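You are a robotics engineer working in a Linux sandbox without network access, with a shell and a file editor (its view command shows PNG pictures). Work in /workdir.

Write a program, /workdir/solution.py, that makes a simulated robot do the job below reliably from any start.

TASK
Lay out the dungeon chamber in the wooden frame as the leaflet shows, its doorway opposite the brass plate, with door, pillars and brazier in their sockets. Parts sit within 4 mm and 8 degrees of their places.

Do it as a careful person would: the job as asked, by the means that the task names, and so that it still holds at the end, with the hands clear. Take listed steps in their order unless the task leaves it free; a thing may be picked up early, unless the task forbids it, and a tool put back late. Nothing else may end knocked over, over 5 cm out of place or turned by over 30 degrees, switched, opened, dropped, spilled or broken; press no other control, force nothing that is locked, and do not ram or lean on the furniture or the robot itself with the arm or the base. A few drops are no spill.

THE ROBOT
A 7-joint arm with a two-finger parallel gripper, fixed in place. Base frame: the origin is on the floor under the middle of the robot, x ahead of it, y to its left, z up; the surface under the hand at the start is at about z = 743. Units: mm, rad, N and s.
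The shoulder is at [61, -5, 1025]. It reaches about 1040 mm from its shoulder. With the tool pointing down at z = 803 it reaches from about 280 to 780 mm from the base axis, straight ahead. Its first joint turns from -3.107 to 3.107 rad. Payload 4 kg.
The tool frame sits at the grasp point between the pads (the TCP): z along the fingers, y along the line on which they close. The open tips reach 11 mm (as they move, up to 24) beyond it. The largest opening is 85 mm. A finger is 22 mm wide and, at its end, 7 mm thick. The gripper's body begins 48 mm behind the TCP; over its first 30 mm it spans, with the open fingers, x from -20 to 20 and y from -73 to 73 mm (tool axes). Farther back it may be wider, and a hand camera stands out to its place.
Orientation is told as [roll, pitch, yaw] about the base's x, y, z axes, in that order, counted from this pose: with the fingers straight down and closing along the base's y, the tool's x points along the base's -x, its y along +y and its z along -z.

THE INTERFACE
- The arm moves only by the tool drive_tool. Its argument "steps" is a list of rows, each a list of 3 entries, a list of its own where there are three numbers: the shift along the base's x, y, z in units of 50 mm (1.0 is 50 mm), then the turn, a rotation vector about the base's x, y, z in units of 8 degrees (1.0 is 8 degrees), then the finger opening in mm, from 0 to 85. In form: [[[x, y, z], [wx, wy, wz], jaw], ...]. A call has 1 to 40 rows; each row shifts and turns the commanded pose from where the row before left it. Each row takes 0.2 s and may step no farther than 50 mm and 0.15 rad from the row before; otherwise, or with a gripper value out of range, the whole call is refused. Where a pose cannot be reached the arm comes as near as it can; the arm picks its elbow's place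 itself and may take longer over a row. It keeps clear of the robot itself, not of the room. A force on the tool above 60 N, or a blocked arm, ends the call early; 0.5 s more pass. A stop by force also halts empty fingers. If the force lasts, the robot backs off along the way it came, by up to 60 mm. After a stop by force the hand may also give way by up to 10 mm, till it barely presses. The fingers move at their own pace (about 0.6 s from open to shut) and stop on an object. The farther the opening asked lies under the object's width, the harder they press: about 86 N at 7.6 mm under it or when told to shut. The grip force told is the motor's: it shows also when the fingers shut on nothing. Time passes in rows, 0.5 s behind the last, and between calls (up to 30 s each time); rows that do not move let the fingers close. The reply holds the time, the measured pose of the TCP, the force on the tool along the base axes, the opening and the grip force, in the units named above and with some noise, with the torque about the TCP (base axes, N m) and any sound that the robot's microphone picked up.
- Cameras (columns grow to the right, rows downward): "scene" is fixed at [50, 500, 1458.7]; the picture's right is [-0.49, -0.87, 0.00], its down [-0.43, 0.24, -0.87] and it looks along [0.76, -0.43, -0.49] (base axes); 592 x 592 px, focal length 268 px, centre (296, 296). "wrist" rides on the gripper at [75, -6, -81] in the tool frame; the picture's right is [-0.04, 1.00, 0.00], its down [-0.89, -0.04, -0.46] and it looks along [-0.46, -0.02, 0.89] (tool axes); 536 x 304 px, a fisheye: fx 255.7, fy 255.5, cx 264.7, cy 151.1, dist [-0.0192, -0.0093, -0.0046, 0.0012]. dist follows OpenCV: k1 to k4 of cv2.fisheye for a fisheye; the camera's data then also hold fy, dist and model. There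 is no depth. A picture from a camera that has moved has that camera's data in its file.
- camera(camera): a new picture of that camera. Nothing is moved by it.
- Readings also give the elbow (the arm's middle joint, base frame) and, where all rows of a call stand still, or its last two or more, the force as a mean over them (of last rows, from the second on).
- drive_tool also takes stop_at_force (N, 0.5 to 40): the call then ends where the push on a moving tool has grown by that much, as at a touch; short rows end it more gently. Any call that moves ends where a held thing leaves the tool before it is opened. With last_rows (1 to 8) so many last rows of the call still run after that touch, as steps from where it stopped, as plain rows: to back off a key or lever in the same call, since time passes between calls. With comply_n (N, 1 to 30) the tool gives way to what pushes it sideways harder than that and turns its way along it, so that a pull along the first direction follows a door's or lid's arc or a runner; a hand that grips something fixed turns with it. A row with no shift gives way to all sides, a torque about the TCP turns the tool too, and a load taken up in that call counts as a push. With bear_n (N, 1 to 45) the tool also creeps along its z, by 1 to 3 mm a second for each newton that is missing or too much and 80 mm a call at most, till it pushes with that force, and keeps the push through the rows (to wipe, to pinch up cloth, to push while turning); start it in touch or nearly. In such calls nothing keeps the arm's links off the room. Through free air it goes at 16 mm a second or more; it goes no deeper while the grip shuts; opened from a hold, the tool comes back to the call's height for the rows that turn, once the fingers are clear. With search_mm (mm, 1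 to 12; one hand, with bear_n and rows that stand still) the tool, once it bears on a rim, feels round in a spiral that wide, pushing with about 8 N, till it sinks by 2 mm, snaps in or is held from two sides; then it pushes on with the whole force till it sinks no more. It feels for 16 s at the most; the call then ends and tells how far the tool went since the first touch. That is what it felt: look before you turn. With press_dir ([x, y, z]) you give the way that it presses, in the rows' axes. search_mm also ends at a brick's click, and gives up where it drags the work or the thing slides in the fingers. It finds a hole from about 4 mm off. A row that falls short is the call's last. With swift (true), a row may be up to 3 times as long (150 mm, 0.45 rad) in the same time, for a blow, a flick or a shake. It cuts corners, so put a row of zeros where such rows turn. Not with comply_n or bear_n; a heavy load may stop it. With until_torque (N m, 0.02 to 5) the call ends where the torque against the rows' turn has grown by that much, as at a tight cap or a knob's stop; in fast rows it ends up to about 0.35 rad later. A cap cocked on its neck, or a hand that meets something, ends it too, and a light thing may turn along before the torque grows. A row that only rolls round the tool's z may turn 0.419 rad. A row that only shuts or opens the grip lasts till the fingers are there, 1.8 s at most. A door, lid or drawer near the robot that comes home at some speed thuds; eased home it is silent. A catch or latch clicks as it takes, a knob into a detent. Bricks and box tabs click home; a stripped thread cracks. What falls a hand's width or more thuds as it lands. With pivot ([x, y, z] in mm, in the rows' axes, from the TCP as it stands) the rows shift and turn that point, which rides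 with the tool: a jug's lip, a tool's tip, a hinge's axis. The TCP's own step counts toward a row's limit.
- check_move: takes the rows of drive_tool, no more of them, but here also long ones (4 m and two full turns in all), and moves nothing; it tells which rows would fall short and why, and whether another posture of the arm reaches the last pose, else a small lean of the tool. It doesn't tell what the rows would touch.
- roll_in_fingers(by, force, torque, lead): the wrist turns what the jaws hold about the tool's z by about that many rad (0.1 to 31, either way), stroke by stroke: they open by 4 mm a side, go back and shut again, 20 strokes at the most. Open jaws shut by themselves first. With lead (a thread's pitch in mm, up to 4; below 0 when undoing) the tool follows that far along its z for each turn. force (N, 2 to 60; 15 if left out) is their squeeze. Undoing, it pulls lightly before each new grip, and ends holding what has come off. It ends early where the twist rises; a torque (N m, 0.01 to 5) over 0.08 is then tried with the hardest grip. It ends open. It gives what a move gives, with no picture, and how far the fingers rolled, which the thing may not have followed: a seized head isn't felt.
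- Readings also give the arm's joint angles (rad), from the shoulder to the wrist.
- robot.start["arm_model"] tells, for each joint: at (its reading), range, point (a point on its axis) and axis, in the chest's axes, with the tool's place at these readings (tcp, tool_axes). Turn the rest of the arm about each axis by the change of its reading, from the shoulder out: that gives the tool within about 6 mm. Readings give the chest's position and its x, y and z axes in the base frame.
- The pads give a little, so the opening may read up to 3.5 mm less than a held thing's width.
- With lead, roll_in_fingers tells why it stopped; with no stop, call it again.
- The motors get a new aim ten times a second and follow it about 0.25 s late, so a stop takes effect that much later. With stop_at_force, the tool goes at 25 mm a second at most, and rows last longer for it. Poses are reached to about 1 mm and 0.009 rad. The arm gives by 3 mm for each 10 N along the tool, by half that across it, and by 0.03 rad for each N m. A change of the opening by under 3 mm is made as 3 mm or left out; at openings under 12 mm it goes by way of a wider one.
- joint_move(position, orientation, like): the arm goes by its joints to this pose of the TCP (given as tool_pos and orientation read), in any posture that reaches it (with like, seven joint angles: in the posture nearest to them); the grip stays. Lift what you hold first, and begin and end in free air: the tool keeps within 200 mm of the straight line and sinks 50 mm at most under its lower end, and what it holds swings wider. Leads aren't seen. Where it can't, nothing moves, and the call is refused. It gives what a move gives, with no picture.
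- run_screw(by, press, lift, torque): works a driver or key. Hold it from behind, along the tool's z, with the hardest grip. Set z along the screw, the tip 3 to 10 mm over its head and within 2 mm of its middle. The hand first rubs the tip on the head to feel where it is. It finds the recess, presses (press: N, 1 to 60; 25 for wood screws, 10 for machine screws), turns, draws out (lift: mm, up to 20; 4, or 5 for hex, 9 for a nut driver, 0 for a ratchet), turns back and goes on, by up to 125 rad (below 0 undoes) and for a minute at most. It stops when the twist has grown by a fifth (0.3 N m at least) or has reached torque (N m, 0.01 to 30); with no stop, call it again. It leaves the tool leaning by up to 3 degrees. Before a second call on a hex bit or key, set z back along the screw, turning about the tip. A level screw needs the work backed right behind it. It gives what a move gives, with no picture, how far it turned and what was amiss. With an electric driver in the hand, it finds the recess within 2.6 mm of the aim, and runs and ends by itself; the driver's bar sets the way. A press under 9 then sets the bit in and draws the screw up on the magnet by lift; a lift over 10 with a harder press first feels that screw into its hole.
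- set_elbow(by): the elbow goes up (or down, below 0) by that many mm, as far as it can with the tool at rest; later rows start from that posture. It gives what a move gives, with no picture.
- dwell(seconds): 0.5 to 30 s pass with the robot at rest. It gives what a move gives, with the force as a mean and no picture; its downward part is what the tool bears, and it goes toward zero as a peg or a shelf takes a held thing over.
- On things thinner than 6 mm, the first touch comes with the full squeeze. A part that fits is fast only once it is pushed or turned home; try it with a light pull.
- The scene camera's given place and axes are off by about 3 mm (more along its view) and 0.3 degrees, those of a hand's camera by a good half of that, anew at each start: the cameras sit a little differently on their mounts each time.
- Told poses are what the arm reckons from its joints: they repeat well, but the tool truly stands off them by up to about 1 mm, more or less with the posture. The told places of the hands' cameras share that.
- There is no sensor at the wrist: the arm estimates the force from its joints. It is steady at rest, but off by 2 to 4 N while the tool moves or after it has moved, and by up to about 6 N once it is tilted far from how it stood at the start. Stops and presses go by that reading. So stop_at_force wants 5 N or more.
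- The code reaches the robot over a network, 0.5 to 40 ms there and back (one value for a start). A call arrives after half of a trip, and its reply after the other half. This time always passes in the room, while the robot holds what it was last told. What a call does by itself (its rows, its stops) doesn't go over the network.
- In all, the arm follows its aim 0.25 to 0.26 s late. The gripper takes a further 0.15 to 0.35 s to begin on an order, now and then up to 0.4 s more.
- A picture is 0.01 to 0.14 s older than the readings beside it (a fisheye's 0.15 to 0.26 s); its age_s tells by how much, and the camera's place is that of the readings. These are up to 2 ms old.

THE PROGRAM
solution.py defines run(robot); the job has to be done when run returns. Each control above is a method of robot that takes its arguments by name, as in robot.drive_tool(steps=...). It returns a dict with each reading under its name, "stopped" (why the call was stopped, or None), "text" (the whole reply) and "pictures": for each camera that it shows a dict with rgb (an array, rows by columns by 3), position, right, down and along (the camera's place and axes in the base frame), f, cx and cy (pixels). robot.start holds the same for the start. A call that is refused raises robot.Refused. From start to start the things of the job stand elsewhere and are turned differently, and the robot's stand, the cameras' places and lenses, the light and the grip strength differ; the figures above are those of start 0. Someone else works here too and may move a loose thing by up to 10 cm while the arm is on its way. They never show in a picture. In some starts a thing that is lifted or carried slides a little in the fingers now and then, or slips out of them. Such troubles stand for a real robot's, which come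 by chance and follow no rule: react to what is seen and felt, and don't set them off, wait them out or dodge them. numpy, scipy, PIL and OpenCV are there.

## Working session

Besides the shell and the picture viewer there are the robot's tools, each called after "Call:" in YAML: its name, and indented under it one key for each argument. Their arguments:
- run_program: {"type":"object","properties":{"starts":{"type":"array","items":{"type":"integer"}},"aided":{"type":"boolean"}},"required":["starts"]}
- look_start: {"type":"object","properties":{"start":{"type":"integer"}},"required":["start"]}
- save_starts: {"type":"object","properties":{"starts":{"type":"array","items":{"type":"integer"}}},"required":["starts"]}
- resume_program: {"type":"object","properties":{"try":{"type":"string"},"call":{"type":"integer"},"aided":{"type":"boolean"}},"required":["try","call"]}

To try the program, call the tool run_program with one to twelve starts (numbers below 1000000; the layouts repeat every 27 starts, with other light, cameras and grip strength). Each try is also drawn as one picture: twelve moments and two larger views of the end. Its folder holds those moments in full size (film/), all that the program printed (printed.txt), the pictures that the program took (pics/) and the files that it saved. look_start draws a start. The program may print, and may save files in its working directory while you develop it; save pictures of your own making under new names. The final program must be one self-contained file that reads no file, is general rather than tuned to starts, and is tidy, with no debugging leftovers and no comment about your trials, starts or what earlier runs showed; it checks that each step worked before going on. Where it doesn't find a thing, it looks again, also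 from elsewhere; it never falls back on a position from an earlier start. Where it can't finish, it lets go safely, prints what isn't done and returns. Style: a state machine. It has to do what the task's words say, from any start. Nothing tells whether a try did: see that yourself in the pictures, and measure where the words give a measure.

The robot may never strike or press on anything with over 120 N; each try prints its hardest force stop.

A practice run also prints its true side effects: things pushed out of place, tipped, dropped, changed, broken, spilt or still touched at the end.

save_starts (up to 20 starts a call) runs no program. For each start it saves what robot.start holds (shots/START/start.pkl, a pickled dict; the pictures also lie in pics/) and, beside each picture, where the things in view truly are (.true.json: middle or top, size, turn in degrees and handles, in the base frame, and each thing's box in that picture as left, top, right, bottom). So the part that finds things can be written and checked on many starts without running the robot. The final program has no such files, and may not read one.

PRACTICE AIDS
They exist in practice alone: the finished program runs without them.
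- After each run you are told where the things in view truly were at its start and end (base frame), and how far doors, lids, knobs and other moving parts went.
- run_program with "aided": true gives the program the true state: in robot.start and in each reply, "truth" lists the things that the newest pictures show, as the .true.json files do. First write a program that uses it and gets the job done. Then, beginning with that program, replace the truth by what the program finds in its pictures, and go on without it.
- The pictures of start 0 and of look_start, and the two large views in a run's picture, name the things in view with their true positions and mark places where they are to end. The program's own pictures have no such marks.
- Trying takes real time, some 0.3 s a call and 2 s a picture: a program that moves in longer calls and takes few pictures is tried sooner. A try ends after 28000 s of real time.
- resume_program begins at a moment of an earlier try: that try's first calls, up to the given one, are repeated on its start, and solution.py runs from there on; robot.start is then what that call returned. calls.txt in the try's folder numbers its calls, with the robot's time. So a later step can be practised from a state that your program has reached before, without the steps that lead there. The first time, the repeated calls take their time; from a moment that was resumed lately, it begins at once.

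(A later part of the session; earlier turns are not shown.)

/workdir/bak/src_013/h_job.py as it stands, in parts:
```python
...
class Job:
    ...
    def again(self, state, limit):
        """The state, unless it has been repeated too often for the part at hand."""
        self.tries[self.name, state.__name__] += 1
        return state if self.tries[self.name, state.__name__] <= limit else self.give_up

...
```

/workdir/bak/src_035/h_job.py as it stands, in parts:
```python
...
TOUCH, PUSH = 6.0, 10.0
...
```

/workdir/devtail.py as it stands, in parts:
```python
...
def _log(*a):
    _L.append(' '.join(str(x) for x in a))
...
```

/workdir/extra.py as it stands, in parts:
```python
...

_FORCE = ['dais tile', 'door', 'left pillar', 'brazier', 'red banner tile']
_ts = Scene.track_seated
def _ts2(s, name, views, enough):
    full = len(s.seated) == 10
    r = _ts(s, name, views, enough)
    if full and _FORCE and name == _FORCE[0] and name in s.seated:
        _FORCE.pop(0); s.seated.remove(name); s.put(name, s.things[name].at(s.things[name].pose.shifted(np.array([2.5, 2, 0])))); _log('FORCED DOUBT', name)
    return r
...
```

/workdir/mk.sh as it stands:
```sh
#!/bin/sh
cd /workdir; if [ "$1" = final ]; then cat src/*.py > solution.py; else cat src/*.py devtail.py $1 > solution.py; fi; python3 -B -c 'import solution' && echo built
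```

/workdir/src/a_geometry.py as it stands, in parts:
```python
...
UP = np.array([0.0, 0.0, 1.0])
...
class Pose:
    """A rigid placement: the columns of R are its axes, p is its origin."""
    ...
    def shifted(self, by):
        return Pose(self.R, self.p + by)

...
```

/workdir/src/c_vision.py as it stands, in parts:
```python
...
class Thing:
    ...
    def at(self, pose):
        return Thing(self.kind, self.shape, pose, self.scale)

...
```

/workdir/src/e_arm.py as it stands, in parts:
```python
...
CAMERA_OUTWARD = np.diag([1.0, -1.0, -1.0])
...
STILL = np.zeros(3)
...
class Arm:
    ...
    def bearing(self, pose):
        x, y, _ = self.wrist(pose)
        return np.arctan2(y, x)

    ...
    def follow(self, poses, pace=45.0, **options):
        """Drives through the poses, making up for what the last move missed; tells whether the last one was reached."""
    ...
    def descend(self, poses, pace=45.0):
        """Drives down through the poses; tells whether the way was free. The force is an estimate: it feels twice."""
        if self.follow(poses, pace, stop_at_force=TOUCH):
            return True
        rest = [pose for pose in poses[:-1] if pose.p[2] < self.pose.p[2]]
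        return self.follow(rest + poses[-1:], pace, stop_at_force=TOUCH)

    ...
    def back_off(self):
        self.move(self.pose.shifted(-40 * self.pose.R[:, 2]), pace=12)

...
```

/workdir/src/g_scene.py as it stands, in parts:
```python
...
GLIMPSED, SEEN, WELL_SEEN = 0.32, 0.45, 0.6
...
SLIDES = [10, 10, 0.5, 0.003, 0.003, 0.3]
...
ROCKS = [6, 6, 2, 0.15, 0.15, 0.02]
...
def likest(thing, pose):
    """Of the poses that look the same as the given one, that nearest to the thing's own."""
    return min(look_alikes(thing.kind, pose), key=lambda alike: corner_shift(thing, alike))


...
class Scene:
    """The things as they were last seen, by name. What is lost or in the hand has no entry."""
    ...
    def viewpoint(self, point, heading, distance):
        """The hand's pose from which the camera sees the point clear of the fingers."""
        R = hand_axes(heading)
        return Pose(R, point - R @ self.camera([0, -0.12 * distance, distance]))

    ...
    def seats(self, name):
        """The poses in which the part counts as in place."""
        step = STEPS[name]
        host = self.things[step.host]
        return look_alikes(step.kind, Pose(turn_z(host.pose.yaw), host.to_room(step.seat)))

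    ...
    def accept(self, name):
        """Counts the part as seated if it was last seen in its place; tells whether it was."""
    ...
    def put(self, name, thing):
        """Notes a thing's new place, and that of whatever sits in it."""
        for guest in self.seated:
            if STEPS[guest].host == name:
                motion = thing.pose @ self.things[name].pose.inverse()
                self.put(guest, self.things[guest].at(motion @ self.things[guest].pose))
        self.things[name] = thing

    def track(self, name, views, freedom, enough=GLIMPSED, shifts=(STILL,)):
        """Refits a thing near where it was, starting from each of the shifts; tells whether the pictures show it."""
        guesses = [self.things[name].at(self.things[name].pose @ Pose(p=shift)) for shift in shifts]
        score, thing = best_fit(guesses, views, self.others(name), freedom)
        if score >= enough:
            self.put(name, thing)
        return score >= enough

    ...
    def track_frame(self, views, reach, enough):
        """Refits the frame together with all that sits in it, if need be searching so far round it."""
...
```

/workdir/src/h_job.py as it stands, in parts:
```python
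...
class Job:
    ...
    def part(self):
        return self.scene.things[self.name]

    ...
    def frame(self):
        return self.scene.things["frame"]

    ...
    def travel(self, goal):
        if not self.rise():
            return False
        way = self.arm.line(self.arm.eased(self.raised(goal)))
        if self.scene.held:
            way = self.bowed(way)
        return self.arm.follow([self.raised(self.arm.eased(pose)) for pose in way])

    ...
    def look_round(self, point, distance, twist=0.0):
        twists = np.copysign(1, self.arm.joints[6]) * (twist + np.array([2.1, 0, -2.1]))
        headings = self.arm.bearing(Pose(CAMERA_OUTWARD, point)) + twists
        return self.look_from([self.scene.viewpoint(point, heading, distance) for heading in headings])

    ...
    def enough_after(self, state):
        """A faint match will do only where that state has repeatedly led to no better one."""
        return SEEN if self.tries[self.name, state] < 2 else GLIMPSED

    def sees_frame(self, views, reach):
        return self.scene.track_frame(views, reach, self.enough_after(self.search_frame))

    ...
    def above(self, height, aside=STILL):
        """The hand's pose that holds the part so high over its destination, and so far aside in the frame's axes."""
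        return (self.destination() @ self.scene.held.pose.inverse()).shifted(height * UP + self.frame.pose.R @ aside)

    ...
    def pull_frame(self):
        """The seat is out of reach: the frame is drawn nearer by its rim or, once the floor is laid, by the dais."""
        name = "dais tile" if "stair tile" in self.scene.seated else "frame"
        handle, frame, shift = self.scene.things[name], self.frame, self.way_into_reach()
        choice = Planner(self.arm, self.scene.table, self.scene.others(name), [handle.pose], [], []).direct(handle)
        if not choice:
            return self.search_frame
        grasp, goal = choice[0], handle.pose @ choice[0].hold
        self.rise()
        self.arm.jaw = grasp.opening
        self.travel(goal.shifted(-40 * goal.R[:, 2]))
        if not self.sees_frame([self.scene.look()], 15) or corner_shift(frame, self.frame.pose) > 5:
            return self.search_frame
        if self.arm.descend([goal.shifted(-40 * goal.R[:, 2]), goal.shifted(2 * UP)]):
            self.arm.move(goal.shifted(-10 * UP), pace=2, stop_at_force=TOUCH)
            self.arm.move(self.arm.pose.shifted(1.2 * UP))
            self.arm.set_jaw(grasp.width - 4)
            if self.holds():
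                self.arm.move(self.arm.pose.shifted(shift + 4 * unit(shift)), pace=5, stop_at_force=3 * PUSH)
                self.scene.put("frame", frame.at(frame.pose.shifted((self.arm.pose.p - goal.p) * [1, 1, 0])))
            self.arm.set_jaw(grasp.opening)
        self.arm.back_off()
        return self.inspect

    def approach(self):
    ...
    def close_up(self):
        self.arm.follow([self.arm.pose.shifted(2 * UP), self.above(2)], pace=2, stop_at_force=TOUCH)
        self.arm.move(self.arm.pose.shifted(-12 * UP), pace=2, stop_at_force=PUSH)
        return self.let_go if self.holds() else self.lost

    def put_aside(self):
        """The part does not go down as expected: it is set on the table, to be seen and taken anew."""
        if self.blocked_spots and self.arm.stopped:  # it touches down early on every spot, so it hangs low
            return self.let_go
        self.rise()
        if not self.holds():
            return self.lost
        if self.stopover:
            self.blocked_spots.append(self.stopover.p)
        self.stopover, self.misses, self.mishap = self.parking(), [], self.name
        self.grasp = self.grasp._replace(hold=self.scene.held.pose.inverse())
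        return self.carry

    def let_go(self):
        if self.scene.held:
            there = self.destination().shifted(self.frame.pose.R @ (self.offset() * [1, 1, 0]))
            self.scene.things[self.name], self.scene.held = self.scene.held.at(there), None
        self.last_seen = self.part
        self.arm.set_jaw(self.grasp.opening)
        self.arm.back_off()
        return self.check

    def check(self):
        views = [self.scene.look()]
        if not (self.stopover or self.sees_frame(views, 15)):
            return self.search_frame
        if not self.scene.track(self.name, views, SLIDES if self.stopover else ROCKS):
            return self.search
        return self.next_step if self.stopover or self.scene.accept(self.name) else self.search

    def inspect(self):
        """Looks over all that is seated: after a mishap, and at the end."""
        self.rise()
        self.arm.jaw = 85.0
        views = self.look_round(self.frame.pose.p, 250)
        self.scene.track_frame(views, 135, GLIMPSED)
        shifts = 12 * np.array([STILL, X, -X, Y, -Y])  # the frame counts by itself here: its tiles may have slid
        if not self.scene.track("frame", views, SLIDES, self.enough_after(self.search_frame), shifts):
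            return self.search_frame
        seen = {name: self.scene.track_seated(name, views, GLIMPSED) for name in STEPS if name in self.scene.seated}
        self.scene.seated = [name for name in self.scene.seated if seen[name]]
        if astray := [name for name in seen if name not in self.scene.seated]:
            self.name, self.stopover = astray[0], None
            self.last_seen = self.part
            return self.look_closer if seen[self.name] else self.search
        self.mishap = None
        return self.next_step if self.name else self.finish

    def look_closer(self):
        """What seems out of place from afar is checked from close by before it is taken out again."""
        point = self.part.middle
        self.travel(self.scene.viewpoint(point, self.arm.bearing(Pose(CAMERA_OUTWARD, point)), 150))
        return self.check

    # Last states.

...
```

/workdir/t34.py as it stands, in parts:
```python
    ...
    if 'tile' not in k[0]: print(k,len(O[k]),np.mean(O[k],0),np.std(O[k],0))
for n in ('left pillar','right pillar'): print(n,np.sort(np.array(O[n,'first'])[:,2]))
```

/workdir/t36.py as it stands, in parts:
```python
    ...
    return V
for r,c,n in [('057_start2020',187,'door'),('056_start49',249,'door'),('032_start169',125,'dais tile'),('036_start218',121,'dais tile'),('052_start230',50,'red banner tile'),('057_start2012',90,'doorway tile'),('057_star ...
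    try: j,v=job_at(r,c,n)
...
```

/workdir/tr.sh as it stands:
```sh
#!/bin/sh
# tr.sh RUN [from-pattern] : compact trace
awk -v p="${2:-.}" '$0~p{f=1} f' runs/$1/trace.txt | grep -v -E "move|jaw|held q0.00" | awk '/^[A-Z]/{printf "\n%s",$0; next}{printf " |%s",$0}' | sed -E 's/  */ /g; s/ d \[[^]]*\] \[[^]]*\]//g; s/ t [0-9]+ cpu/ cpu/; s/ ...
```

```bash
cd /workdir && cat ed.py; python3 - <<'EOF'
def sub(f,a,b):
    s=open(f).read(); assert s.count(a)==1,(f,a,s.count(a)); open(f,'w').write(s.replace(a,b))
g='src/g_scene.py'; h='src/h_job.py'
sub(g,'''    def track(self, name, views, freedom, enough=GLIMPSED, shifts=(STILL,)):
        """Refits a thing near where it was, starting from each of the shifts; tells whether the pictures show it."""
        guesses = [self.things[name].at(self.things[name].pose @ Pose(p=shift)) for shift in shifts]
''','''    def track(self, name, views, freedom, enough=GLIMPSED, poses=()):
        """Refits a thing, starting where it was and from each of the poses; tells whether the pictures show it."""
        guesses = [self.things[name]] + [self.things[name].at(pose) for pose in poses]
''')
sub(h,'''        shifts = 12 * np.array([STILL, X, -X, Y, -Y])  # the frame counts by itself here: its tiles may have slid
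        if not self.scene.track("frame", views, SLIDES, self.enough_after(self.search_frame), shifts):
''','''        beside = [self.frame.pose @ Pose(p=12 * way) for way in (X, -X, Y, -Y)]  # its tiles may have slid in it
        if not self.scene.track("frame", views, SLIDES, self.enough_after(self.search_frame), beside):
''')
sub(h,'''        self.arm.follow([self.arm.pose.shifted(2 * UP), self.above(2)], pace=2, stop_at_force=TOUCH)
''','''        self.arm.descend([self.arm.pose.shifted(2 * UP), self.above(2)], pace=2)
''')
sub(h,'''        self.arm.back_off()
        return self.check
''','''        self.arm.back_off()
        return self.search if self.previous == self.take else self.check
''')
sub(h,'''        if not (self.stopover or self.sees_frame(views, 15)):
            return self.search_frame
        if not self.scene.track(self.name, views, SLIDES if self.stopover else ROCKS):
            return self.search
        return self.next_step if self.stopover or self.scene.accept(self.name) else self.search
''','''        if self.stopover:
            return self.next_step if self.scene.track(self.name, views, SLIDES) else self.search
        if not self.sees_frame(views, 15):
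            return self.search_frame
        seen = self.scene.track(self.name, views, ROCKS)
        return self.next_step if seen and self.scene.accept(self.name) else self.look_closer

    def look_closer(self):
        """What seems out of place is seen from three sides and close by before it is taken out again."""
        views = self.look_round(self.part.middle, 180)
        self.scene.track_frame(views, 15, SEEN)
        seat = likest(self.part, self.scene.seats(self.name)[0])
        return self.plan if self.scene.track(self.name, views, ROCKS, SEEN, [seat]) else self.search
''')
sub(h,'''            return self.look_closer if seen[self.name] else self.search
''','''            return self.look_closer
''')
sub(h,'''    def look_closer(self):
        """What seems out of place from afar is checked from close by before it is taken out again."""
        point = self.part.middle
        self.travel(self.scene.viewpoint(point, self.arm.bearing(Pose(CAMERA_OUTWARD, point)), 150))
        return self.check

''','')
EOF
grep -n "def best_fit" -A22 src/*.py; grep -n "def search_frame" -A10 src/h_job.py
```

```text
def sub(f,*pairs):
    p='/workdir/src/'+f if '/' not in f else f; s=open(p).read()
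    for a,b in zip(pairs[::2],pairs[1::2]):
        assert s.count(a)==1,(f,s.count(a),a); s=s.replace(a,b)
    open(p,'w').write(s)
def between(f,a,b,new):
    p='/workdir/src/'+f; s=open(p).read(); assert s.count(a)==1,(f,s.count(a),a); i=s.index(a); j=s.index(b,i+1) if b else len(s)
    open(p,'w').write(s[:i]+new+s[j:])
src/d_search.py:34:def best_fit(guesses, views, others, freedom, about=None, their_edges=None):
src/d_search.py-35-    """Fits each guess; returns the agreement and the fit that the pictures bear out best, in doubt the first."""
src/d_search.py-36-    results = []
src/d_search.py-37-    for guess in guesses:
src/d_search.py-38-        near = views_of(guess.middle, views, 4) or views[-1:]
src/d_search.py-39-        thing = fit(guess, near, others, freedom, (5, 4, 3, 2, 2), about)
src/d_search.py-40-        results.append((agreement(thing, near, others, their_edges), thing))
src/d_search.py-41-    return max(results, key=lambda entry: entry[0] + 0.03 * (entry is results[0]), default=(0.0, None))
src/d_search.py-42-
src/d_search.py-43-
src/d_search.py-44-def views_of(point, views, count):
src/d_search.py-45-    """The nearest views with a clear sight of the point."""
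src/d_search.py-46-    def clear(view):
src/d_search.py-47-        pixel = view.project(point)
src/d_search.py-48-        return view.covers(pixel) and view.clear[round(pixel[1]), round(pixel[0])]
src/d_search.py-49-    return sorted(filter(clear, views), key=lambda view: norm(view.pose.p - point))[:count]
src/d_search.py-50-
src/d_search.py-51-
src/d_search.py-52-class Search:
src/d_search.py-53-    """Tries a thing at many places and turns against what the known things leave unexplained in some pictures."""
src/d_search.py-54-
src/d_search.py-55-    def __init__(self, views, known, blur=1.0):
src/d_search.py-56-        self.views = views
261:    def search_frame(self):
262-        views = self.look_round(self.frame.pose.p, 300 + 20 * self.tries[self.name, self.search_frame])
263-        if self.scene.held and not self.holds():
264-            return self.lost
265-        if not self.sees_frame(views, 135):
266-            return self.search_frame
267-        if self.scene.held:
268-            return self.carry
269-        return self.search if self.name else self.inspect
270-
271-    def lost(self):
```

```bash
cd /workdir && python3 - <<'EOF'
from ed import *
sub('h_job.py','''        """What seems out of place is seen from three sides and close by before it is taken out again."""
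        views = self.look_round(self.part.middle, 180)
''','''        """Before a part counts as out of place, its seat is seen from three sides and close by."""
        views = self.look_round(self.part.at(self.scene.seats(self.name)[0]).middle, 180)
''','''        return self.search if self.name else self.inspect
''','''        return self.look_closer if self.name else self.inspect
''')
EOF
python3 mkres.py 057_start2020 'door' && cat >> extra.py <<'EOF'

_FORCE = ['dais tile', 'door', 'left pillar', 'brazier', 'red banner tile', 'doorway tile', 'right pillar']
_ts = Scene.track_seated
def _ts2(s, name, views, enough):
    full = len(s.seated) == 10
    r = _ts(s, name, views, enough)
    if full and _FORCE and name == _FORCE[0] and name in s.seated:
        _FORCE.pop(0); s.seated.remove(name); s.put(name, s.things[name].at(s.things[name].pose.shifted(np.array([2.5, 2, 0])))); _log('FORCED DOUBT', name)
    return r
Scene.track_seated = _ts2
EOF
./mk.sh extra.py
```

```text
built
resume 057_start2020 at call 148
built
```

Call:
resume_program:
  try: "057_start2020"
  call: 148
  aided: true

```text
start 2020: the program ran to its end; ended at 672 s after 191 calls; force stops 0; side effects: none; picture: runs/058_start2020/film.png
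truly, at the start (base frame, mm): terrain frame middle [665.0, -6.0, 752.0], turned -105.0 degrees; red banner tile middle [506.0, -170.0, 766.0], turned 117.0 degrees; blue banner tile middle [580.0, -299.0, 766.0], turned -107.0 degrees; doorway tile middle [629.0, 246.0, 766.0], turned -114.0 degrees; dais tile middle [608.0, 376.0, 756.0], turned -25.0 degrees; well tile middle [784.0, 206.0, 766.0], turned 174.0 degrees; stair tile middle [695.0, -228.0, 766.0], turned -128.0 degrees; arched door middle [795.0, 275.0, 773.0], turned -99.0 degrees; stone pillar middle [662.0, -363.0, 772.0], turned -126.0 degrees; stone pillar middle [459.0, -355.0, 772.0], turned -108.0 degrees; brazier middle [692.0, 226.0, 766.0], turned -105.0 degrees
truly, at the end (base frame, mm): terrain frame middle [665.0, -6.0, 752.0], turned -105.0 degrees; red banner tile middle [713.0, 64.0, 779.0], turned -105.0 degrees; blue banner tile middle [670.0, -90.0, 779.0], turned -105.0 degrees; doorway tile middle [717.0, -21.0, 779.0], turned -105.0 degrees; dais tile middle [666.0, -6.0, 769.0], turned 75.0 degrees; well tile middle [629.0, 59.0, 779.0], turned -106.0 degrees; stair tile middle [601.0, -42.0, 779.0], turned -105.0 degrees; arched door middle [731.0, -24.0, 790.0], turned -106.0 degrees; stone pillar middle [697.0, 55.0, 789.0], turned -15.0 degrees; stone pillar middle [660.0, -74.0, 789.0], turned -15.0 degrees; brazier middle [667.0, -6.0, 801.0], turned -104.0 degrees; leaflet middle [990.0, 57.0, 877.0], turned -89.0 degrees
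The chamber is laid out.
{'approach': 5, 'miss': 2, 'inspect': 8, 'look_closer': 7} cpu 84
```

```bash
cd /workdir && ./tr.sh 058_start2020 . 330 | grep -v -E "^(AIM|LOWER|CARRY|LET_GO|TAKE|APPROACH|NEXT|CLOSE_UP|INSPECT)" | sed -E 's/hold \[[^]]*\]//; s/ q \[[^]]*\]//; s/(FORCED[^|]*).*/\1/' | cut -c1-200
```

```text
STRAIGHTEN [None] call 1 cpu 1
PLAN [door] call 1 cpu 1 | cost 14.3 width 10.2  stopover [540. 280. 742.7] tilt 0
CHECK [door] call 17 cpu 2 | see door True q0.69 err [-0.7 -2.5 0.3] yaw 0.2 tilt 0/0
PLAN [door] call 18 cpu 2 | cost 0.0 width 10.2  stopover None tilt 0
PRESS [door] call 31 cpu 3 | offset [-0.3 -0.2 0.7] F [-0.7 1.4 6.4]
CHECK [door] call 35 cpu 3 | see frame True q0.66 err [ 0.5 -0.4 0.6] yaw -0.6 tilt 0/0 | see door True q0.83 err [ 0.3 -0.7 0.2] yaw 0.1 tilt 1/0
PLAN [left pillar] call 36 cpu 3 | cost 0.0 width 18.7  stopover None tilt 0
PRESS [left pillar] call 49 cpu 4 | offset [-0.7 0.7 -0.2] F [-0.3 0.4 4.8]
CHECK [left pillar] call 53 cpu 4 | see frame True q0.65 err [0.4 0.1 0.9] yaw -0.4 tilt 0/0 | see left pillar True q0.75 err [-0.5 0.2 -0. ] yaw -0.3 tilt 0/0
PLAN [right pillar] call 54 cpu 5 | cost 0.0 width 18.7  stopover None tilt 0
PRESS [right pillar] call 67 cpu 6 | offset [ 0.2 -0.2 16.3] F [ 1.3 -0.3 0.6] misses [0.1 0.5 4.9]
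PRESS [right pillar] call 71 cpu 6 | offset [ 0.3 -0.3 16.6] F [-1.1 -0.8 0. ] misses [0. 0.5 4.2]
PRESS [right pillar] call 75 cpu 6 | offset [ 0.2 -0.7 0.3] F [-0.8 1. 3.7] misses [0. 0.5 4.2]
CHECK [right pillar] call 79 cpu 6 | see frame True q0.69 err [ 0.9 -0.1 0.6] yaw -0.8 tilt 0/0 | see right pillar True q0.76 err [0.6 0.6 1.2] yaw -0.3 tilt 1/0
PLAN [brazier] call 80 cpu 6 | cost 0.0 width 24.1  stopover None tilt 0
PRESS [brazier] call 93 cpu 8 | offset [-0.2 0.1 -0.8] F [-0.5 -1.3 4.4]
CHECK [brazier] call 97 cpu 8 | see frame True q0.72 err [0.2 0.1 0.5] yaw -0.6 tilt 0/0 | see brazier True q0.69 err [-0.5 0.1 -0.3] yaw -1.7 tilt 1/0
FORCED DOUBT dais tile 
LOOK_CLOSER [dais tile] call 105 cpu 12 | see frame True q0.67 err [0.2 0.6 1. ] yaw -0.5 tilt 0/0 | see dais tile True q0.72 err [0.5 0.2 0.3] yaw -0.6 tilt 1/0
PLAN [dais tile] call 111 cpu 14 | cost 0.0 width 24.1  stopover None tilt 0
PLAN [brazier] call 111 cpu 14 | cost 0.0 width 24.1  stopover None tilt 0
FORCED DOUBT door 
LOOK_CLOSER [door] call 117 cpu 17 | see frame True q0.67 err [0.4 0.3 1.2] yaw -0.5 tilt 0/0 | see door True q0.67 err [ 0.7 -0.2 1.2] yaw -0.2 tilt 0/0
PLAN [door] call 123 cpu 19 | cost 0.0 width 24.1  stopover None tilt 0
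FORCED DOUBT left pillar 
LOOK_CLOSER [left pillar] call 129 cpu 39 | see frame True q0.59 err [0.2 0.5 0.7] yaw -0.5 tilt 0/0 | see left pillar True q0.61 err [ 0. 0. -0.] yaw -0.5 tilt 0/0
PLAN [left pillar] call 135 cpu 49 | cost 0.0 width 24.1  stopover None tilt 0
FORCED DOUBT brazier
LOOK_CLOSER [brazier] call 141 cpu 66 | see frame True q0.62 err [0. 0.5 0.2] yaw -0.4 tilt 0/0 | see brazier True q0.60 err [-0.6 -0. 0.1] yaw -2.1 tilt 0/0
PLAN [brazier] call 147 cpu 68 | cost 0.0 width 24.1  stopover None tilt 0
FORCED DOUBT red banner tile 
LOOK_CLOSER [red banner tile] call 153 cpu 71 | see frame True q0.67 err [0.6 0.7 1.1] yaw -0.5 tilt 1/0 | see red banner tile True q0.61 err [-0.1 0.3 -0. ] yaw -0.7 tilt 1/0
PLAN [red banner tile] call 159 cpu 71 | cost 0.0 width 24.1  stopover None tilt 0
PLAN [left pillar] call 159 cpu 71 | cost 0.0 width 24.1  stopover None tilt 0
FORCED DOUBT doorway tile 
LOOK_CLOSER [doorway tile] call 165 cpu 75 | see frame True q0.62 err [0.6 0.4 1.9] yaw -0.4 tilt 0/0 | see doorway tile True q0.67 err [0.2 0.6 1. ] yaw -0.4 tilt 0/0
PLAN [doorway tile] call 171 cpu 76 | cost 0.0 width 24.1  stopover None tilt 0
PLAN [door] call 171 cpu 76 | cost 0.0 width 24.1  stopover None tilt 0
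FORCED DOUBT right pillar 
LOOK_CLOSER [right pillar] call 177 cpu 79 | see frame True q0.62 err [0.6 0.6 1. ] yaw -0.5 tilt 0/0 | see right pillar True q0.64 err [ 0.4 0.4 -0.2] yaw -0.2 tilt 0/0
PLAN [right pillar] call 183 cpu 81 | cost 0.0 width 24.1  stopover None tilt 0
FINISH [None] call 189 cpu 84
```

```bash
cd /workdir && ./mk.sh final && awk 'length>120' solution.py; python3 - <<'EOF'
import ast,re,collections
s=open('solution.py').read(); t=ast.parse(s)
names=set()
for n in ast.walk(t):
    if isinstance(n,(ast.FunctionDef,ast.ClassDef)): names.add(n.name)
    elif isinstance(n,ast.Name) and isinstance(n.ctx,ast.Store): names.add(n.id)
    elif isinstance(n,ast.alias): names.add(n.asname or n.name)
    elif isinstance(n,ast.Attribute) and isinstance(n.ctx,ast.Store): names.add(n.attr)
c=collections.Counter(re.findall(r'\w+',s)); print([n for n in names if c[n]<2])
print(re.findall(r'.*(?:truth|open\(|pickle|print\().*',s))
EOF
wc -l solution.py; sed -n 1,40p solution.py; grep -n "#" solution.py | cut -c1-170
```

```text
built
['__matmul__']
['                print("A move was refused:", refusal)', '        print("The chamber is laid out.")', '        print("Not done:", ", ".join(missing) or "the last check of the chamber")']
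1932 solution.py
"""Lays out the dungeon chamber in its frame, step by step as the leaflet shows.

The frame and the parts are found by fitting models of them to the wrist camera's pictures; the table's height is felt.
Each part is looked at, taken, seen again in the fingers, lowered by touch into its place and checked there. What has
been moved or has slipped is searched for and taken anew. The state machine is the class Job. Units: mm, rad, N.
"""
import contextlib
import functools
import itertools
from collections import Counter, namedtuple

import cv2
import numpy as np
from scipy import ndimage
from scipy.optimize import linear_sum_assignment
from scipy.spatial import ConvexHull
from scipy.spatial.transform import Rotation

UP = np.array([0.0, 0.0, 1.0])


# ---------------------------------------------------------------- geometry

def turn(vector):
    return Rotation.from_rotvec(vector).as_matrix()


def turn_z(angle):
    c, s = np.cos(angle), np.sin(angle)
    return np.array([[c, -s, 0.0], [s, c, 0.0], [0.0, 0.0, 1.0]])


def turn_y(angle):
    c, s = np.cos(angle), np.sin(angle)
    return np.array([[c, 0.0, s], [0.0, 1.0, 0.0], [-s, 0.0, c]])


def turn_vector(matrix):
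    return Rotation.from_matrix(matrix).as_rotvec()

22:# ---------------------------------------------------------------- geometry
240:# ---------------------------------------------------------------- the kit
241:# Sizes are those of a kit with 25 mm flagstones; the kit at hand is measured against them.
242:# Each part has the axes that it has in the finished chamber: the brass plate lies toward -y.
366:# ---------------------------------------------------------------- pictures
368:# For each material: log(red/green), log(blue/green), log(brightness against the table's), and their spreads.
619:# ---------------------------------------------------------------- finding things
805:# ---------------------------------------------------------------- the arm
813:GIVE = 0.4  # mm for each newton
960:# ---------------------------------------------------------------- taking hold
962:# A place where a part can be pinched: its middle, the line on which the fingers close, the width there, how far the
963:# tips should go past it, and a cost. What costs ROUGH or more only serves to fetch a part nearer or to stand it up.
965:# One way to use a grip; the hold is the hand's pose in the part's axes.
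1137:# ---------------------------------------------------------------- the leaflet's steps
1139:# seat: the part's place in its host's axes. Tiles go close to the rim, which leaves room for the next ones.
1140:# way_in: how far beside its seat the part is lowered.
1155:# ---------------------------------------------------------------- what is known of the table
1161:# Levels of agreement.
1164:# How freely a thing may shift and turn in a fit.
1401:                    if part.kind == "pillar" and rest.tilt > 1:  # its two ends look much alike
1403:                    elif rest.tilt > 2:  # and so do those of a tile's underside
1419:# ---------------------------------------------------------------- the job
1450:        self.to_clear = []  # parts that must go to a free spot before the steps go on, the last of them first
1451:        self.mishap = None  # a part that fell or jammed, and so may have shifted what was seated
1466:    # Helpers of the states.
1602:    # States that get to know the table.
1654:    # States that look for what is not where it was.
1693:    # States that fetch a part.
1808:    # States that put it in place.
1860:        if self.blocked_spots and self.arm.stopped:  # it touches down early on every spot, so it hangs low
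1902:        beside = [self.frame.pose @ Pose(p=12 * way) for way in (X, -X, Y, -Y)]  # its tiles may have slid in it
1914:    # Last states.
```

```bash
cd /workdir && cp solution.py bak/final_059.py && cp -r src bak/src_059
```

```text
(no output)
```

Call:
run_program:
  starts: [3000,3001,3002,3003,3004,3005,3006,3007,3008,3009,3010,3011]

```text
start 3000: the program ran to its end; ended at 602 s after 301 calls; force stops 0; side effects: none; picture: runs/059_start3000/film.png
truly, at the start (base frame, mm): terrain frame middle [625.0, 39.0, 751.0], turned -105.0 degrees; red banner tile middle [507.0, 208.0, 764.0], turned -174.0 degrees; blue banner tile middle [586.0, -222.0, 764.0], turned -84.0 degrees; doorway tile middle [715.0, -273.0, 764.0], turned -84.0 degrees; dais tile middle [614.0, 295.0, 754.0], turned 2.0 degrees; well tile middle [557.0, -323.0, 764.0], turned 19.0 degrees; stair tile middle [794.0, 201.0, 764.0], turned 17.0 degrees; arched door middle [824.0, 277.0, 770.0], turned -127.0 degrees; stone pillar middle [660.0, -334.0, 769.0], turned -90.0 degrees; stone pillar middle [629.0, -391.0, 769.0], turned -91.0 degrees; brazier middle [673.0, 192.0, 764.0], turned -119.0 degrees
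truly, at the end (base frame, mm): terrain frame middle [625.0, 39.0, 751.0], turned -105.0 degrees; red banner tile middle [670.0, 105.0, 776.0], turned -105.0 degrees; blue banner tile middle [630.0, -40.0, 776.0], turned -105.0 degrees; doorway tile middle [673.0, 25.0, 776.0], turned -105.0 degrees; dais tile middle [626.0, 39.0, 766.0], turned 75.0 degrees; well tile middle [591.0, 101.0, 776.0], turned -105.0 degrees; stair tile middle [565.0, 5.0, 776.0], turned -105.0 degrees; arched door middle [687.0, 22.0, 786.0], turned -105.0 degrees; stone pillar middle [655.0, 96.0, 785.0], turned -16.0 degrees; stone pillar middle [621.0, -24.0, 785.0], turned -106.0 degrees; brazier middle [627.0, 40.0, 796.0], turned 164.0 degrees; leaflet middle [935.0, -121.0, 879.0], turned -90.0 degrees
The chamber is laid out.

start 3001: the program ran to its end; ended at 443 s after 233 calls; force stops 0; side effects: none; picture: runs/059_start3001/film.png
truly, at the start (base frame, mm): terrain frame middle [638.0, -52.0, 750.0], turned -85.0 degrees; red banner tile middle [809.0, 176.0, 763.0], turned -112.0 degrees; blue banner tile middle [680.0, -262.0, 763.0], turned -1.0 degrees; doorway tile middle [420.0, -259.0, 763.0], turned 172.0 degrees; dais tile middle [626.0, 292.0, 754.0], turned 1.0 degrees; well tile middle [572.0, -252.0, 763.0], turned 28.0 degrees; stair tile middle [459.0, 203.0, 763.0], turned -93.0 degrees; arched door middle [573.0, -330.0, 770.0], turned -173.0 degrees; stone pillar middle [715.0, 290.0, 769.0], turned -99.0 degrees; stone pillar middle [660.0, -351.0, 769.0], turned -132.0 degrees; brazier middle [661.0, 134.0, 763.0], turned -138.0 degrees; leaflet middle [898.0, -139.0, 866.0], turned -83.0 degrees
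truly, at the end (base frame, mm): terrain frame middle [638.0, -51.0, 750.0], turned -85.0 degrees; red banner tile middle [657.0, 27.0, 775.0], turned -85.0 degrees; blue banner tile middle [670.0, -125.0, 775.0], turned -85.0 degrees; doorway tile middle [689.0, -47.0, 775.0], turned -85.0 degrees; dais tile middle [639.0, -51.0, 766.0], turned -85.0 degrees; well tile middle [584.0, -5.0, 775.0], turned -85.0 degrees; stair tile middle [593.0, -106.0, 775.0], turned -85.0 degrees; arched door middle [703.0, -46.0, 786.0], turned 95.0 degrees; stone pillar middle [657.0, -114.0, 785.0], turned -175.0 degrees; stone pillar middle [646.0, 13.0, 785.0], turned -174.0 degrees; brazier middle [639.0, -51.0, 796.0], turned -176.0 degrees; leaflet middle [898.0, -139.0, 866.0], turned -83.0 degrees
The chamber is laid out.

start 3002: the program ran to its end; ended at 472 s after 229 calls; force stops 0; side effects: none; picture: runs/059_start3002/film.png
truly, at the start (base frame, mm): terrain frame middle [640.0, 82.0, 742.0], turned -75.0 degrees; red banner tile middle [790.0, 251.0, 756.0], turned -84.0 degrees; blue banner tile middle [469.0, -192.0, 756.0], turned -91.0 degrees; doorway tile middle [701.0, -147.0, 756.0], turned -120.0 degrees; dais tile middle [546.0, 498.0, 746.0], turned -32.0 degrees; well tile middle [472.0, 251.0, 756.0], turned 110.0 degrees; stair tile middle [568.0, -104.0, 756.0], turned 149.0 degrees; arched door middle [698.0, 429.0, 763.0], turned -100.0 degrees; stone pillar middle [740.0, -243.0, 762.0], turned -68.0 degrees; stone pillar middle [650.0, 324.0, 762.0], turned -74.0 degrees; brazier middle [667.0, -251.0, 756.0], turned -114.0 degrees
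truly, at the end (base frame, mm): terrain frame middle [640.0, 82.0, 742.0], turned -75.0 degrees; red banner tile middle [646.0, 165.0, 768.0], turned -75.0 degrees; blue banner tile middle [687.0, 13.0, 768.0], turned -75.0 degrees; doorway tile middle [691.0, 96.0, 768.0], turned -75.0 degrees; dais tile middle [641.0, 81.0, 759.0], turned -75.0 degrees; well tile middle [577.0, 119.0, 768.0], turned -75.0 degrees; stair tile middle [605.0, 18.0, 768.0], turned -75.0 degrees; arched door middle [705.0, 100.0, 779.0], turned 106.0 degrees; stone pillar middle [637.0, 149.0, 778.0], turned -166.0 degrees; stone pillar middle [671.0, 22.0, 778.0], turned -165.0 degrees; brazier middle [641.0, 81.0, 790.0], turned -74.0 degrees; leaflet middle [936.0, -29.0, 873.0], turned -82.0 degrees
The chamber is laid out.

start 3003: the program ran to its end; ended at 459 s after 247 calls; force stops 0; side effects: none; picture: runs/059_start3003/film.png
truly, at the start (base frame, mm): terrain frame middle [630.0, 102.0, 751.0], turned -66.0 degrees; red banner tile middle [751.0, -162.0, 765.0], turned 7.0 degrees; blue banner tile middle [746.0, 314.0, 765.0], turned 106.0 degrees; doorway tile middle [440.0, -144.0, 765.0], turned -7.0 degrees; dais tile middle [618.0, 433.0, 755.0], turned 6.0 degrees; well tile middle [611.0, -108.0, 765.0], turned 11.0 degrees; stair tile middle [547.0, 310.0, 765.0], turned -78.0 degrees; arched door middle [770.0, 419.0, 772.0], turned -63.0 degrees; stone pillar middle [572.0, -307.0, 771.0], turned -83.0 degrees; stone pillar middle [628.0, 321.0, 771.0], turned -84.0 degrees; brazier middle [676.0, -256.0, 765.0], turned -119.0 degrees
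truly, at the end (base frame, mm): terrain frame middle [630.0, 102.0, 751.0], turned -66.0 degrees; red banner tile middle [623.0, 186.0, 777.0], turned -66.0 degrees; blue banner tile middle [687.0, 40.0, 777.0], turned -66.0 degrees; doorway tile middle [679.0, 123.0, 777.0], turned -66.0 degrees; dais tile middle [631.0, 103.0, 767.0], turned -66.0 degrees; well tile middle [559.0, 130.0, 777.0], turned -66.0 degrees; stair tile middle [603.0, 33.0, 777.0], turned -67.0 degrees; arched door middle [693.0, 129.0, 789.0], turned -67.0 degrees; stone pillar middle [670.0, 46.0, 787.0], turned -156.0 degrees; stone pillar middle [616.0, 169.0, 787.0], turned -156.0 degrees; brazier middle [631.0, 103.0, 800.0], turned -66.0 degrees; leaflet middle [952.0, 28.0, 865.0], turned -97.0 degrees
The chamber is laid out.

start 3004: the program ran to its end; ended at 479 s after 244 calls; force stops 0; side effects: none; picture: runs/059_start3004/film.png
truly, at the start (base frame, mm): terrain frame middle [676.0, 133.0, 753.0], turned -84.0 degrees; red banner tile middle [521.0, -197.0, 767.0], turned 104.0 degrees; blue banner tile middle [746.0, 337.0, 767.0], turned 130.0 degrees; doorway tile middle [765.0, -119.0, 767.0], turned -85.0 degrees; dais tile middle [521.0, 450.0, 756.0], turned -38.0 degrees; well tile middle [553.0, -67.0, 767.0], turned 12.0 degrees; stair tile middle [454.0, 295.0, 767.0], turned -76.0 degrees; arched door middle [650.0, -264.0, 773.0], turned 108.0 degrees; stone pillar middle [557.0, 352.0, 772.0], turned -112.0 degrees; stone pillar middle [738.0, 454.0, 772.0], turned -53.0 degrees; brazier middle [679.0, -79.0, 767.0], turned -69.0 degrees
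truly, at the end (base frame, mm): terrain frame middle [676.0, 133.0, 753.0], turned -84.0 degrees; red banner tile middle [695.0, 215.0, 779.0], turned -84.0 degrees; blue banner tile middle [712.0, 57.0, 779.0], turned -84.0 degrees; doorway tile middle [730.0, 138.0, 779.0], turned -84.0 degrees; dais tile middle [677.0, 134.0, 769.0], turned 96.0 degrees; well tile middle [618.0, 181.0, 779.0], turned -84.0 degrees; stair tile middle [629.0, 75.0, 779.0], turned -84.0 degrees; arched door middle [744.0, 140.0, 790.0], turned -84.0 degrees; stone pillar middle [684.0, 201.0, 789.0], turned -84.0 degrees; stone pillar middle [697.0, 69.0, 789.0], turned 6.0 degrees; brazier middle [678.0, 134.0, 801.0], turned -84.0 degrees; leaflet middle [984.0, 113.0, 869.0], turned -79.0 degrees
The chamber is laid out.

start 3005: the program ran to its end; ended at 528 s after 284 calls; force stops 0; side effects: none; picture: runs/059_start3005/film.png
truly, at the start (base frame, mm): terrain frame middle [625.0, 89.0, 750.0], turned -79.0 degrees; red banner tile middle [743.0, 336.0, 763.0], turned -40.0 degrees; blue banner tile middle [531.0, -238.0, 763.0], turned -43.0 degrees; doorway tile middle [730.0, -146.0, 763.0], turned -94.0 degrees; dais tile middle [463.0, 401.0, 753.0], turned -13.0 degrees; well tile middle [440.0, 230.0, 763.0], turned -64.0 degrees; stair tile middle [433.0, -1.0, 763.0], turned -30.0 degrees; arched door middle [627.0, -102.0, 770.0], turned -74.0 degrees; stone pillar middle [573.0, 490.0, 769.0], turned -44.0 degrees; stone pillar middle [654.0, -173.0, 769.0], turned -118.0 degrees; brazier middle [587.0, 333.0, 763.0], turned -95.0 degrees
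truly, at the end (base frame, mm): terrain frame middle [625.0, 89.0, 750.0], turned -79.0 degrees; red banner tile middle [637.0, 171.0, 776.0], turned -79.0 degrees; blue banner tile middle [667.0, 16.0, 776.0], turned -79.0 degrees; doorway tile middle [678.0, 98.0, 776.0], turned -79.0 degrees; dais tile middle [626.0, 88.0, 766.0], turned -80.0 degrees; well tile middle [564.0, 131.0, 776.0], turned -80.0 degrees; stair tile middle [584.0, 28.0, 776.0], turned -80.0 degrees; arched door middle [692.0, 101.0, 787.0], turned -80.0 degrees; stone pillar middle [652.0, 27.0, 786.0], turned 101.0 degrees; stone pillar middle [627.0, 156.0, 786.0], turned 11.0 degrees; brazier middle [627.0, 88.0, 798.0], turned -80.0 degrees; leaflet middle [935.0, 26.0, 871.0], turned -94.0 degrees
The chamber is laid out.

start 3006: the program ran to its end; ended at 613 s after 333 calls; force stops 0; side effects: none; picture: runs/059_start3006/film.png
truly, at the start (base frame, mm): terrain frame middle [631.0, 13.0, 752.0], turned -47.0 degrees; red banner tile middle [582.0, 252.0, 765.0], turned 164.0 degrees; blue banner tile middle [462.0, -117.0, 765.0], turned 103.0 degrees; doorway tile middle [786.0, 265.0, 765.0], turned 32.0 degrees; dais tile middle [492.0, 339.0, 756.0], turned 26.0 degrees; well tile middle [713.0, -184.0, 765.0], turned -67.0 degrees; stair tile middle [529.0, -277.0, 765.0], turned 165.0 degrees; arched door middle [675.0, 203.0, 771.0], turned -163.0 degrees; stone pillar middle [639.0, 375.0, 770.0], turned -61.0 degrees; stone pillar middle [682.0, -362.0, 770.0], turned -108.0 degrees; brazier middle [582.0, -190.0, 765.0], turned -79.0 degrees
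truly, at the end (base frame, mm): terrain frame middle [631.0, 13.0, 752.0], turned -47.0 degrees; red banner tile middle [600.0, 81.0, 776.0], turned -46.0 degrees; blue banner tile middle [697.0, -22.0, 776.0], turned -47.0 degrees; doorway tile middle [665.0, 46.0, 776.0], turned -47.0 degrees; dais tile middle [632.0, 14.0, 767.0], turned -47.0 degrees; well tile middle [565.0, 16.0, 776.0], turned -47.0 degrees; stair tile middle [630.0, -52.0, 776.0], turned -47.0 degrees; arched door middle [675.0, 56.0, 786.0], turned 133.0 degrees; stone pillar middle [681.0, -21.0, 785.0], turned -46.0 degrees; stone pillar middle [600.0, 65.0, 785.0], turned 133.0 degrees; brazier middle [632.0, 14.0, 796.0], turned -47.0 degrees; leaflet middle [978.0, 40.0, 870.0], turned -92.0 degrees
The chamber is laid out.

start 3007: the program ran to its end; ended at 781 s after 397 calls; force stops 0; side effects: none; picture: runs/059_start3007/film.png
truly, at the start (base frame, mm): terrain frame middle [618.0, 85.0, 752.0], turned -88.0 degrees; red banner tile middle [735.0, 255.0, 766.0], turned -94.0 degrees; blue banner tile middle [578.0, 301.0, 766.0], turned 137.0 degrees; doorway tile middle [524.0, -203.0, 766.0], turned 16.0 degrees; dais tile middle [487.0, 431.0, 755.0], turned 10.0 degrees; well tile middle [579.0, -118.0, 766.0], turned -2.0 degrees; stair tile middle [713.0, -164.0, 766.0], turned -86.0 degrees; arched door middle [769.0, 368.0, 772.0], turned -58.0 degrees; stone pillar middle [641.0, -171.0, 771.0], turned -94.0 degrees; stone pillar middle [693.0, 316.0, 771.0], turned -47.0 degrees; brazier middle [669.0, -362.0, 766.0], turned -104.0 degrees
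truly, at the end (base frame, mm): terrain frame middle [618.0, 85.0, 752.0], turned -88.0 degrees; red banner tile middle [643.0, 166.0, 778.0], turned -88.0 degrees; blue banner tile middle [648.0, 5.0, 778.0], turned -88.0 degrees; doorway tile middle [672.0, 86.0, 778.0], turned -88.0 degrees; dais tile middle [619.0, 84.0, 768.0], turned 92.0 degrees; well tile middle [562.0, 137.0, 778.0], turned -88.0 degrees; stair tile middle [568.0, 31.0, 778.0], turned -88.0 degrees; arched door middle [687.0, 87.0, 789.0], turned 92.0 degrees; stone pillar middle [635.0, 18.0, 788.0], turned -178.0 degrees; stone pillar middle [630.0, 152.0, 788.0], turned 2.0 degrees; brazier middle [620.0, 85.0, 801.0], turned -88.0 degrees; leaflet middle [952.0, 62.0, 882.0], turned -84.0 degrees
The chamber is laid out.

start 3008: the program ran to its end; ended at 519 s after 258 calls; force stops 0; side effects: none; picture: runs/059_start3008/film.png
truly, at the start (base frame, mm): terrain frame middle [632.0, 52.0, 750.0], turned -127.0 degrees; red banner tile middle [755.0, 220.0, 763.0], turned -100.0 degrees; blue banner tile middle [738.0, -227.0, 763.0], turned -172.0 degrees; doorway tile middle [549.0, -161.0, 763.0], turned -179.0 degrees; dais tile middle [598.0, 359.0, 753.0], turned -14.0 degrees; well tile middle [562.0, 244.0, 763.0], turned -117.0 degrees; stair tile middle [529.0, -239.0, 763.0], turned -170.0 degrees; arched door middle [603.0, -279.0, 769.0], turned -132.0 degrees; stone pillar middle [703.0, 338.0, 768.0], turned -107.0 degrees; stone pillar middle [598.0, -399.0, 768.0], turned -140.0 degrees; brazier middle [626.0, 227.0, 763.0], turned -110.0 degrees
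truly, at the end (base frame, mm): terrain frame middle [632.0, 52.0, 750.0], turned -127.0 degrees; red banner tile middle [697.0, 96.0, 775.0], turned -127.0 degrees; blue banner tile middle [608.0, -23.0, 775.0], turned -127.0 degrees; doorway tile middle [673.0, 22.0, 775.0], turned -127.0 degrees; dais tile middle [633.0, 51.0, 765.0], turned 53.0 degrees; well tile middle [623.0, 121.0, 775.0], turned -127.0 degrees; stair tile middle [564.0, 42.0, 775.0], turned -127.0 degrees; arched door middle [684.0, 14.0, 785.0], turned -126.0 degrees; stone pillar middle [606.0, -6.0, 784.0], turned -37.0 degrees; stone pillar middle [680.0, 93.0, 784.0], turned -37.0 degrees; brazier middle [633.0, 50.0, 796.0], turned -126.0 degrees; leaflet middle [975.0, 97.0, 866.0], turned -100.0 degrees
The chamber is laid out.

start 3009: the program ran to its end; ended at 513 s after 265 calls; force stops 0; side effects: none; picture: runs/059_start3009/film.png
truly, at the start (base frame, mm): terrain frame middle [639.0, 209.0, 743.0], turned -101.0 degrees; red banner tile middle [470.0, 308.0, 756.0], turned 38.0 degrees; blue banner tile middle [588.0, -62.0, 756.0], turned -75.0 degrees; doorway tile middle [672.0, 493.0, 756.0], turned 5.0 degrees; dais tile middle [475.0, 491.0, 746.0], turned 43.0 degrees; well tile middle [495.0, 21.0, 756.0], turned 2.0 degrees; stair tile middle [739.0, 18.0, 756.0], turned 133.0 degrees; arched door middle [558.0, 418.0, 762.0], turned 97.0 degrees; stone pillar middle [857.0, -39.0, 761.0], turned -93.0 degrees; stone pillar middle [573.0, 523.0, 761.0], turned -62.0 degrees; brazier middle [712.0, -47.0, 756.0], turned -65.0 degrees
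truly, at the end (base frame, mm): terrain frame middle [639.0, 209.0, 743.0], turned -101.0 degrees; red banner tile middle [678.0, 277.0, 768.0], turned -101.0 degrees; blue banner tile middle [649.0, 132.0, 768.0], turned -101.0 degrees; doorway tile middle [688.0, 199.0, 768.0], turned -101.0 degrees; dais tile middle [640.0, 209.0, 758.0], turned 79.0 degrees; well tile middle [600.0, 267.0, 768.0], turned -101.0 degrees; stair tile middle [582.0, 171.0, 768.0], turned -101.0 degrees; arched door middle [702.0, 197.0, 778.0], turned 79.0 degrees; stone pillar middle [640.0, 146.0, 777.0], turned -11.0 degrees; stone pillar middle [664.0, 267.0, 777.0], turned -11.0 degrees; brazier middle [640.0, 209.0, 788.0], turned -102.0 degrees; leaflet middle [918.0, 325.0, 858.0], turned -78.0 degrees
The chamber is laid out.

start 3010: the program ran to its end; ended at 503 s after 253 calls; force stops 0; side effects: none; picture: runs/059_start3010/film.png
truly, at the start (base frame, mm): terrain frame middle [661.0, -42.0, 758.0], turned -85.0 degrees; red banner tile middle [590.0, 216.0, 771.0], turned 159.0 degrees; blue banner tile middle [509.0, -176.0, 771.0], turned 91.0 degrees; doorway tile middle [714.0, -237.0, 771.0], turned -96.0 degrees; dais tile middle [673.0, 280.0, 762.0], turned -31.0 degrees; well tile middle [794.0, 154.0, 771.0], turned -7.0 degrees; stair tile middle [526.0, -325.0, 771.0], turned 180.0 degrees; arched door middle [755.0, 318.0, 778.0], turned -83.0 degrees; stone pillar middle [691.0, -314.0, 777.0], turned -114.0 degrees; stone pillar middle [526.0, -419.0, 777.0], turned -66.0 degrees; brazier middle [650.0, 212.0, 771.0], turned -106.0 degrees
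truly, at the end (base frame, mm): terrain frame middle [661.0, -42.0, 758.0], turned -85.0 degrees; red banner tile middle [680.0, 35.0, 783.0], turned -85.0 degrees; blue banner tile middle [692.0, -114.0, 783.0], turned -85.0 degrees; doorway tile middle [711.0, -37.0, 783.0], turned -85.0 degrees; dais tile middle [661.0, -41.0, 774.0], turned -85.0 degrees; well tile middle [608.0, 4.0, 783.0], turned -85.0 degrees; stair tile middle [617.0, -95.0, 783.0], turned -85.0 degrees; arched door middle [725.0, -36.0, 793.0], turned 95.0 degrees; stone pillar middle [679.0, -103.0, 792.0], turned -175.0 degrees; stone pillar middle [669.0, 22.0, 792.0], turned -85.0 degrees; brazier middle [661.0, -41.0, 804.0], turned -86.0 degrees; leaflet middle [920.0, -201.0, 885.0], turned -97.0 degrees
The chamber is laid out.

start 3011: the program ran to its end; ended at 433 s after 228 calls; force stops 0; side effects: none; picture: runs/059_start3011/film.png
truly, at the start (base frame, mm): terrain frame middle [590.0, 1.0, 746.0], turned -98.0 degrees; red banner tile middle [778.0, 66.0, 760.0], turned -96.0 degrees; blue banner tile middle [725.0, -193.0, 760.0], turned -11.0 degrees; doorway tile middle [535.0, -290.0, 760.0], turned 169.0 degrees; dais tile middle [599.0, 334.0, 750.0], turned 9.0 degrees; well tile middle [553.0, 200.0, 760.0], turned -93.0 degrees; stair tile middle [551.0, -198.0, 760.0], turned -25.0 degrees; arched door middle [674.0, -374.0, 766.0], turned -12.0 degrees; stone pillar middle [704.0, 327.0, 765.0], turned -100.0 degrees; stone pillar middle [757.0, -348.0, 765.0], turned -91.0 degrees; brazier middle [704.0, 204.0, 760.0], turned -137.0 degrees
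truly, at the end (base frame, mm): terrain frame middle [590.0, 1.0, 746.0], turned -98.0 degrees; red banner tile middle [627.0, 74.0, 772.0], turned -98.0 degrees; blue banner tile middle [605.0, -80.0, 772.0], turned -98.0 degrees; doorway tile middle [641.0, -8.0, 772.0], turned -98.0 degrees; dais tile middle [591.0, 0.0, 762.0], turned 82.0 degrees; well tile middle [547.0, 59.0, 772.0], turned -98.0 degrees; stair tile middle [533.0, -42.0, 772.0], turned -99.0 degrees; arched door middle [655.0, -10.0, 783.0], turned 82.0 degrees; stone pillar middle [594.0, -66.0, 782.0], turned -8.0 degrees; stone pillar middle [613.0, 63.0, 782.0], turned -9.0 degrees; brazier middle [591.0, 0.0, 793.0], turned 172.0 degrees; leaflet middle [985.0, 9.0, 880.0], turned -94.0 degrees
The chamber is laid out.
```

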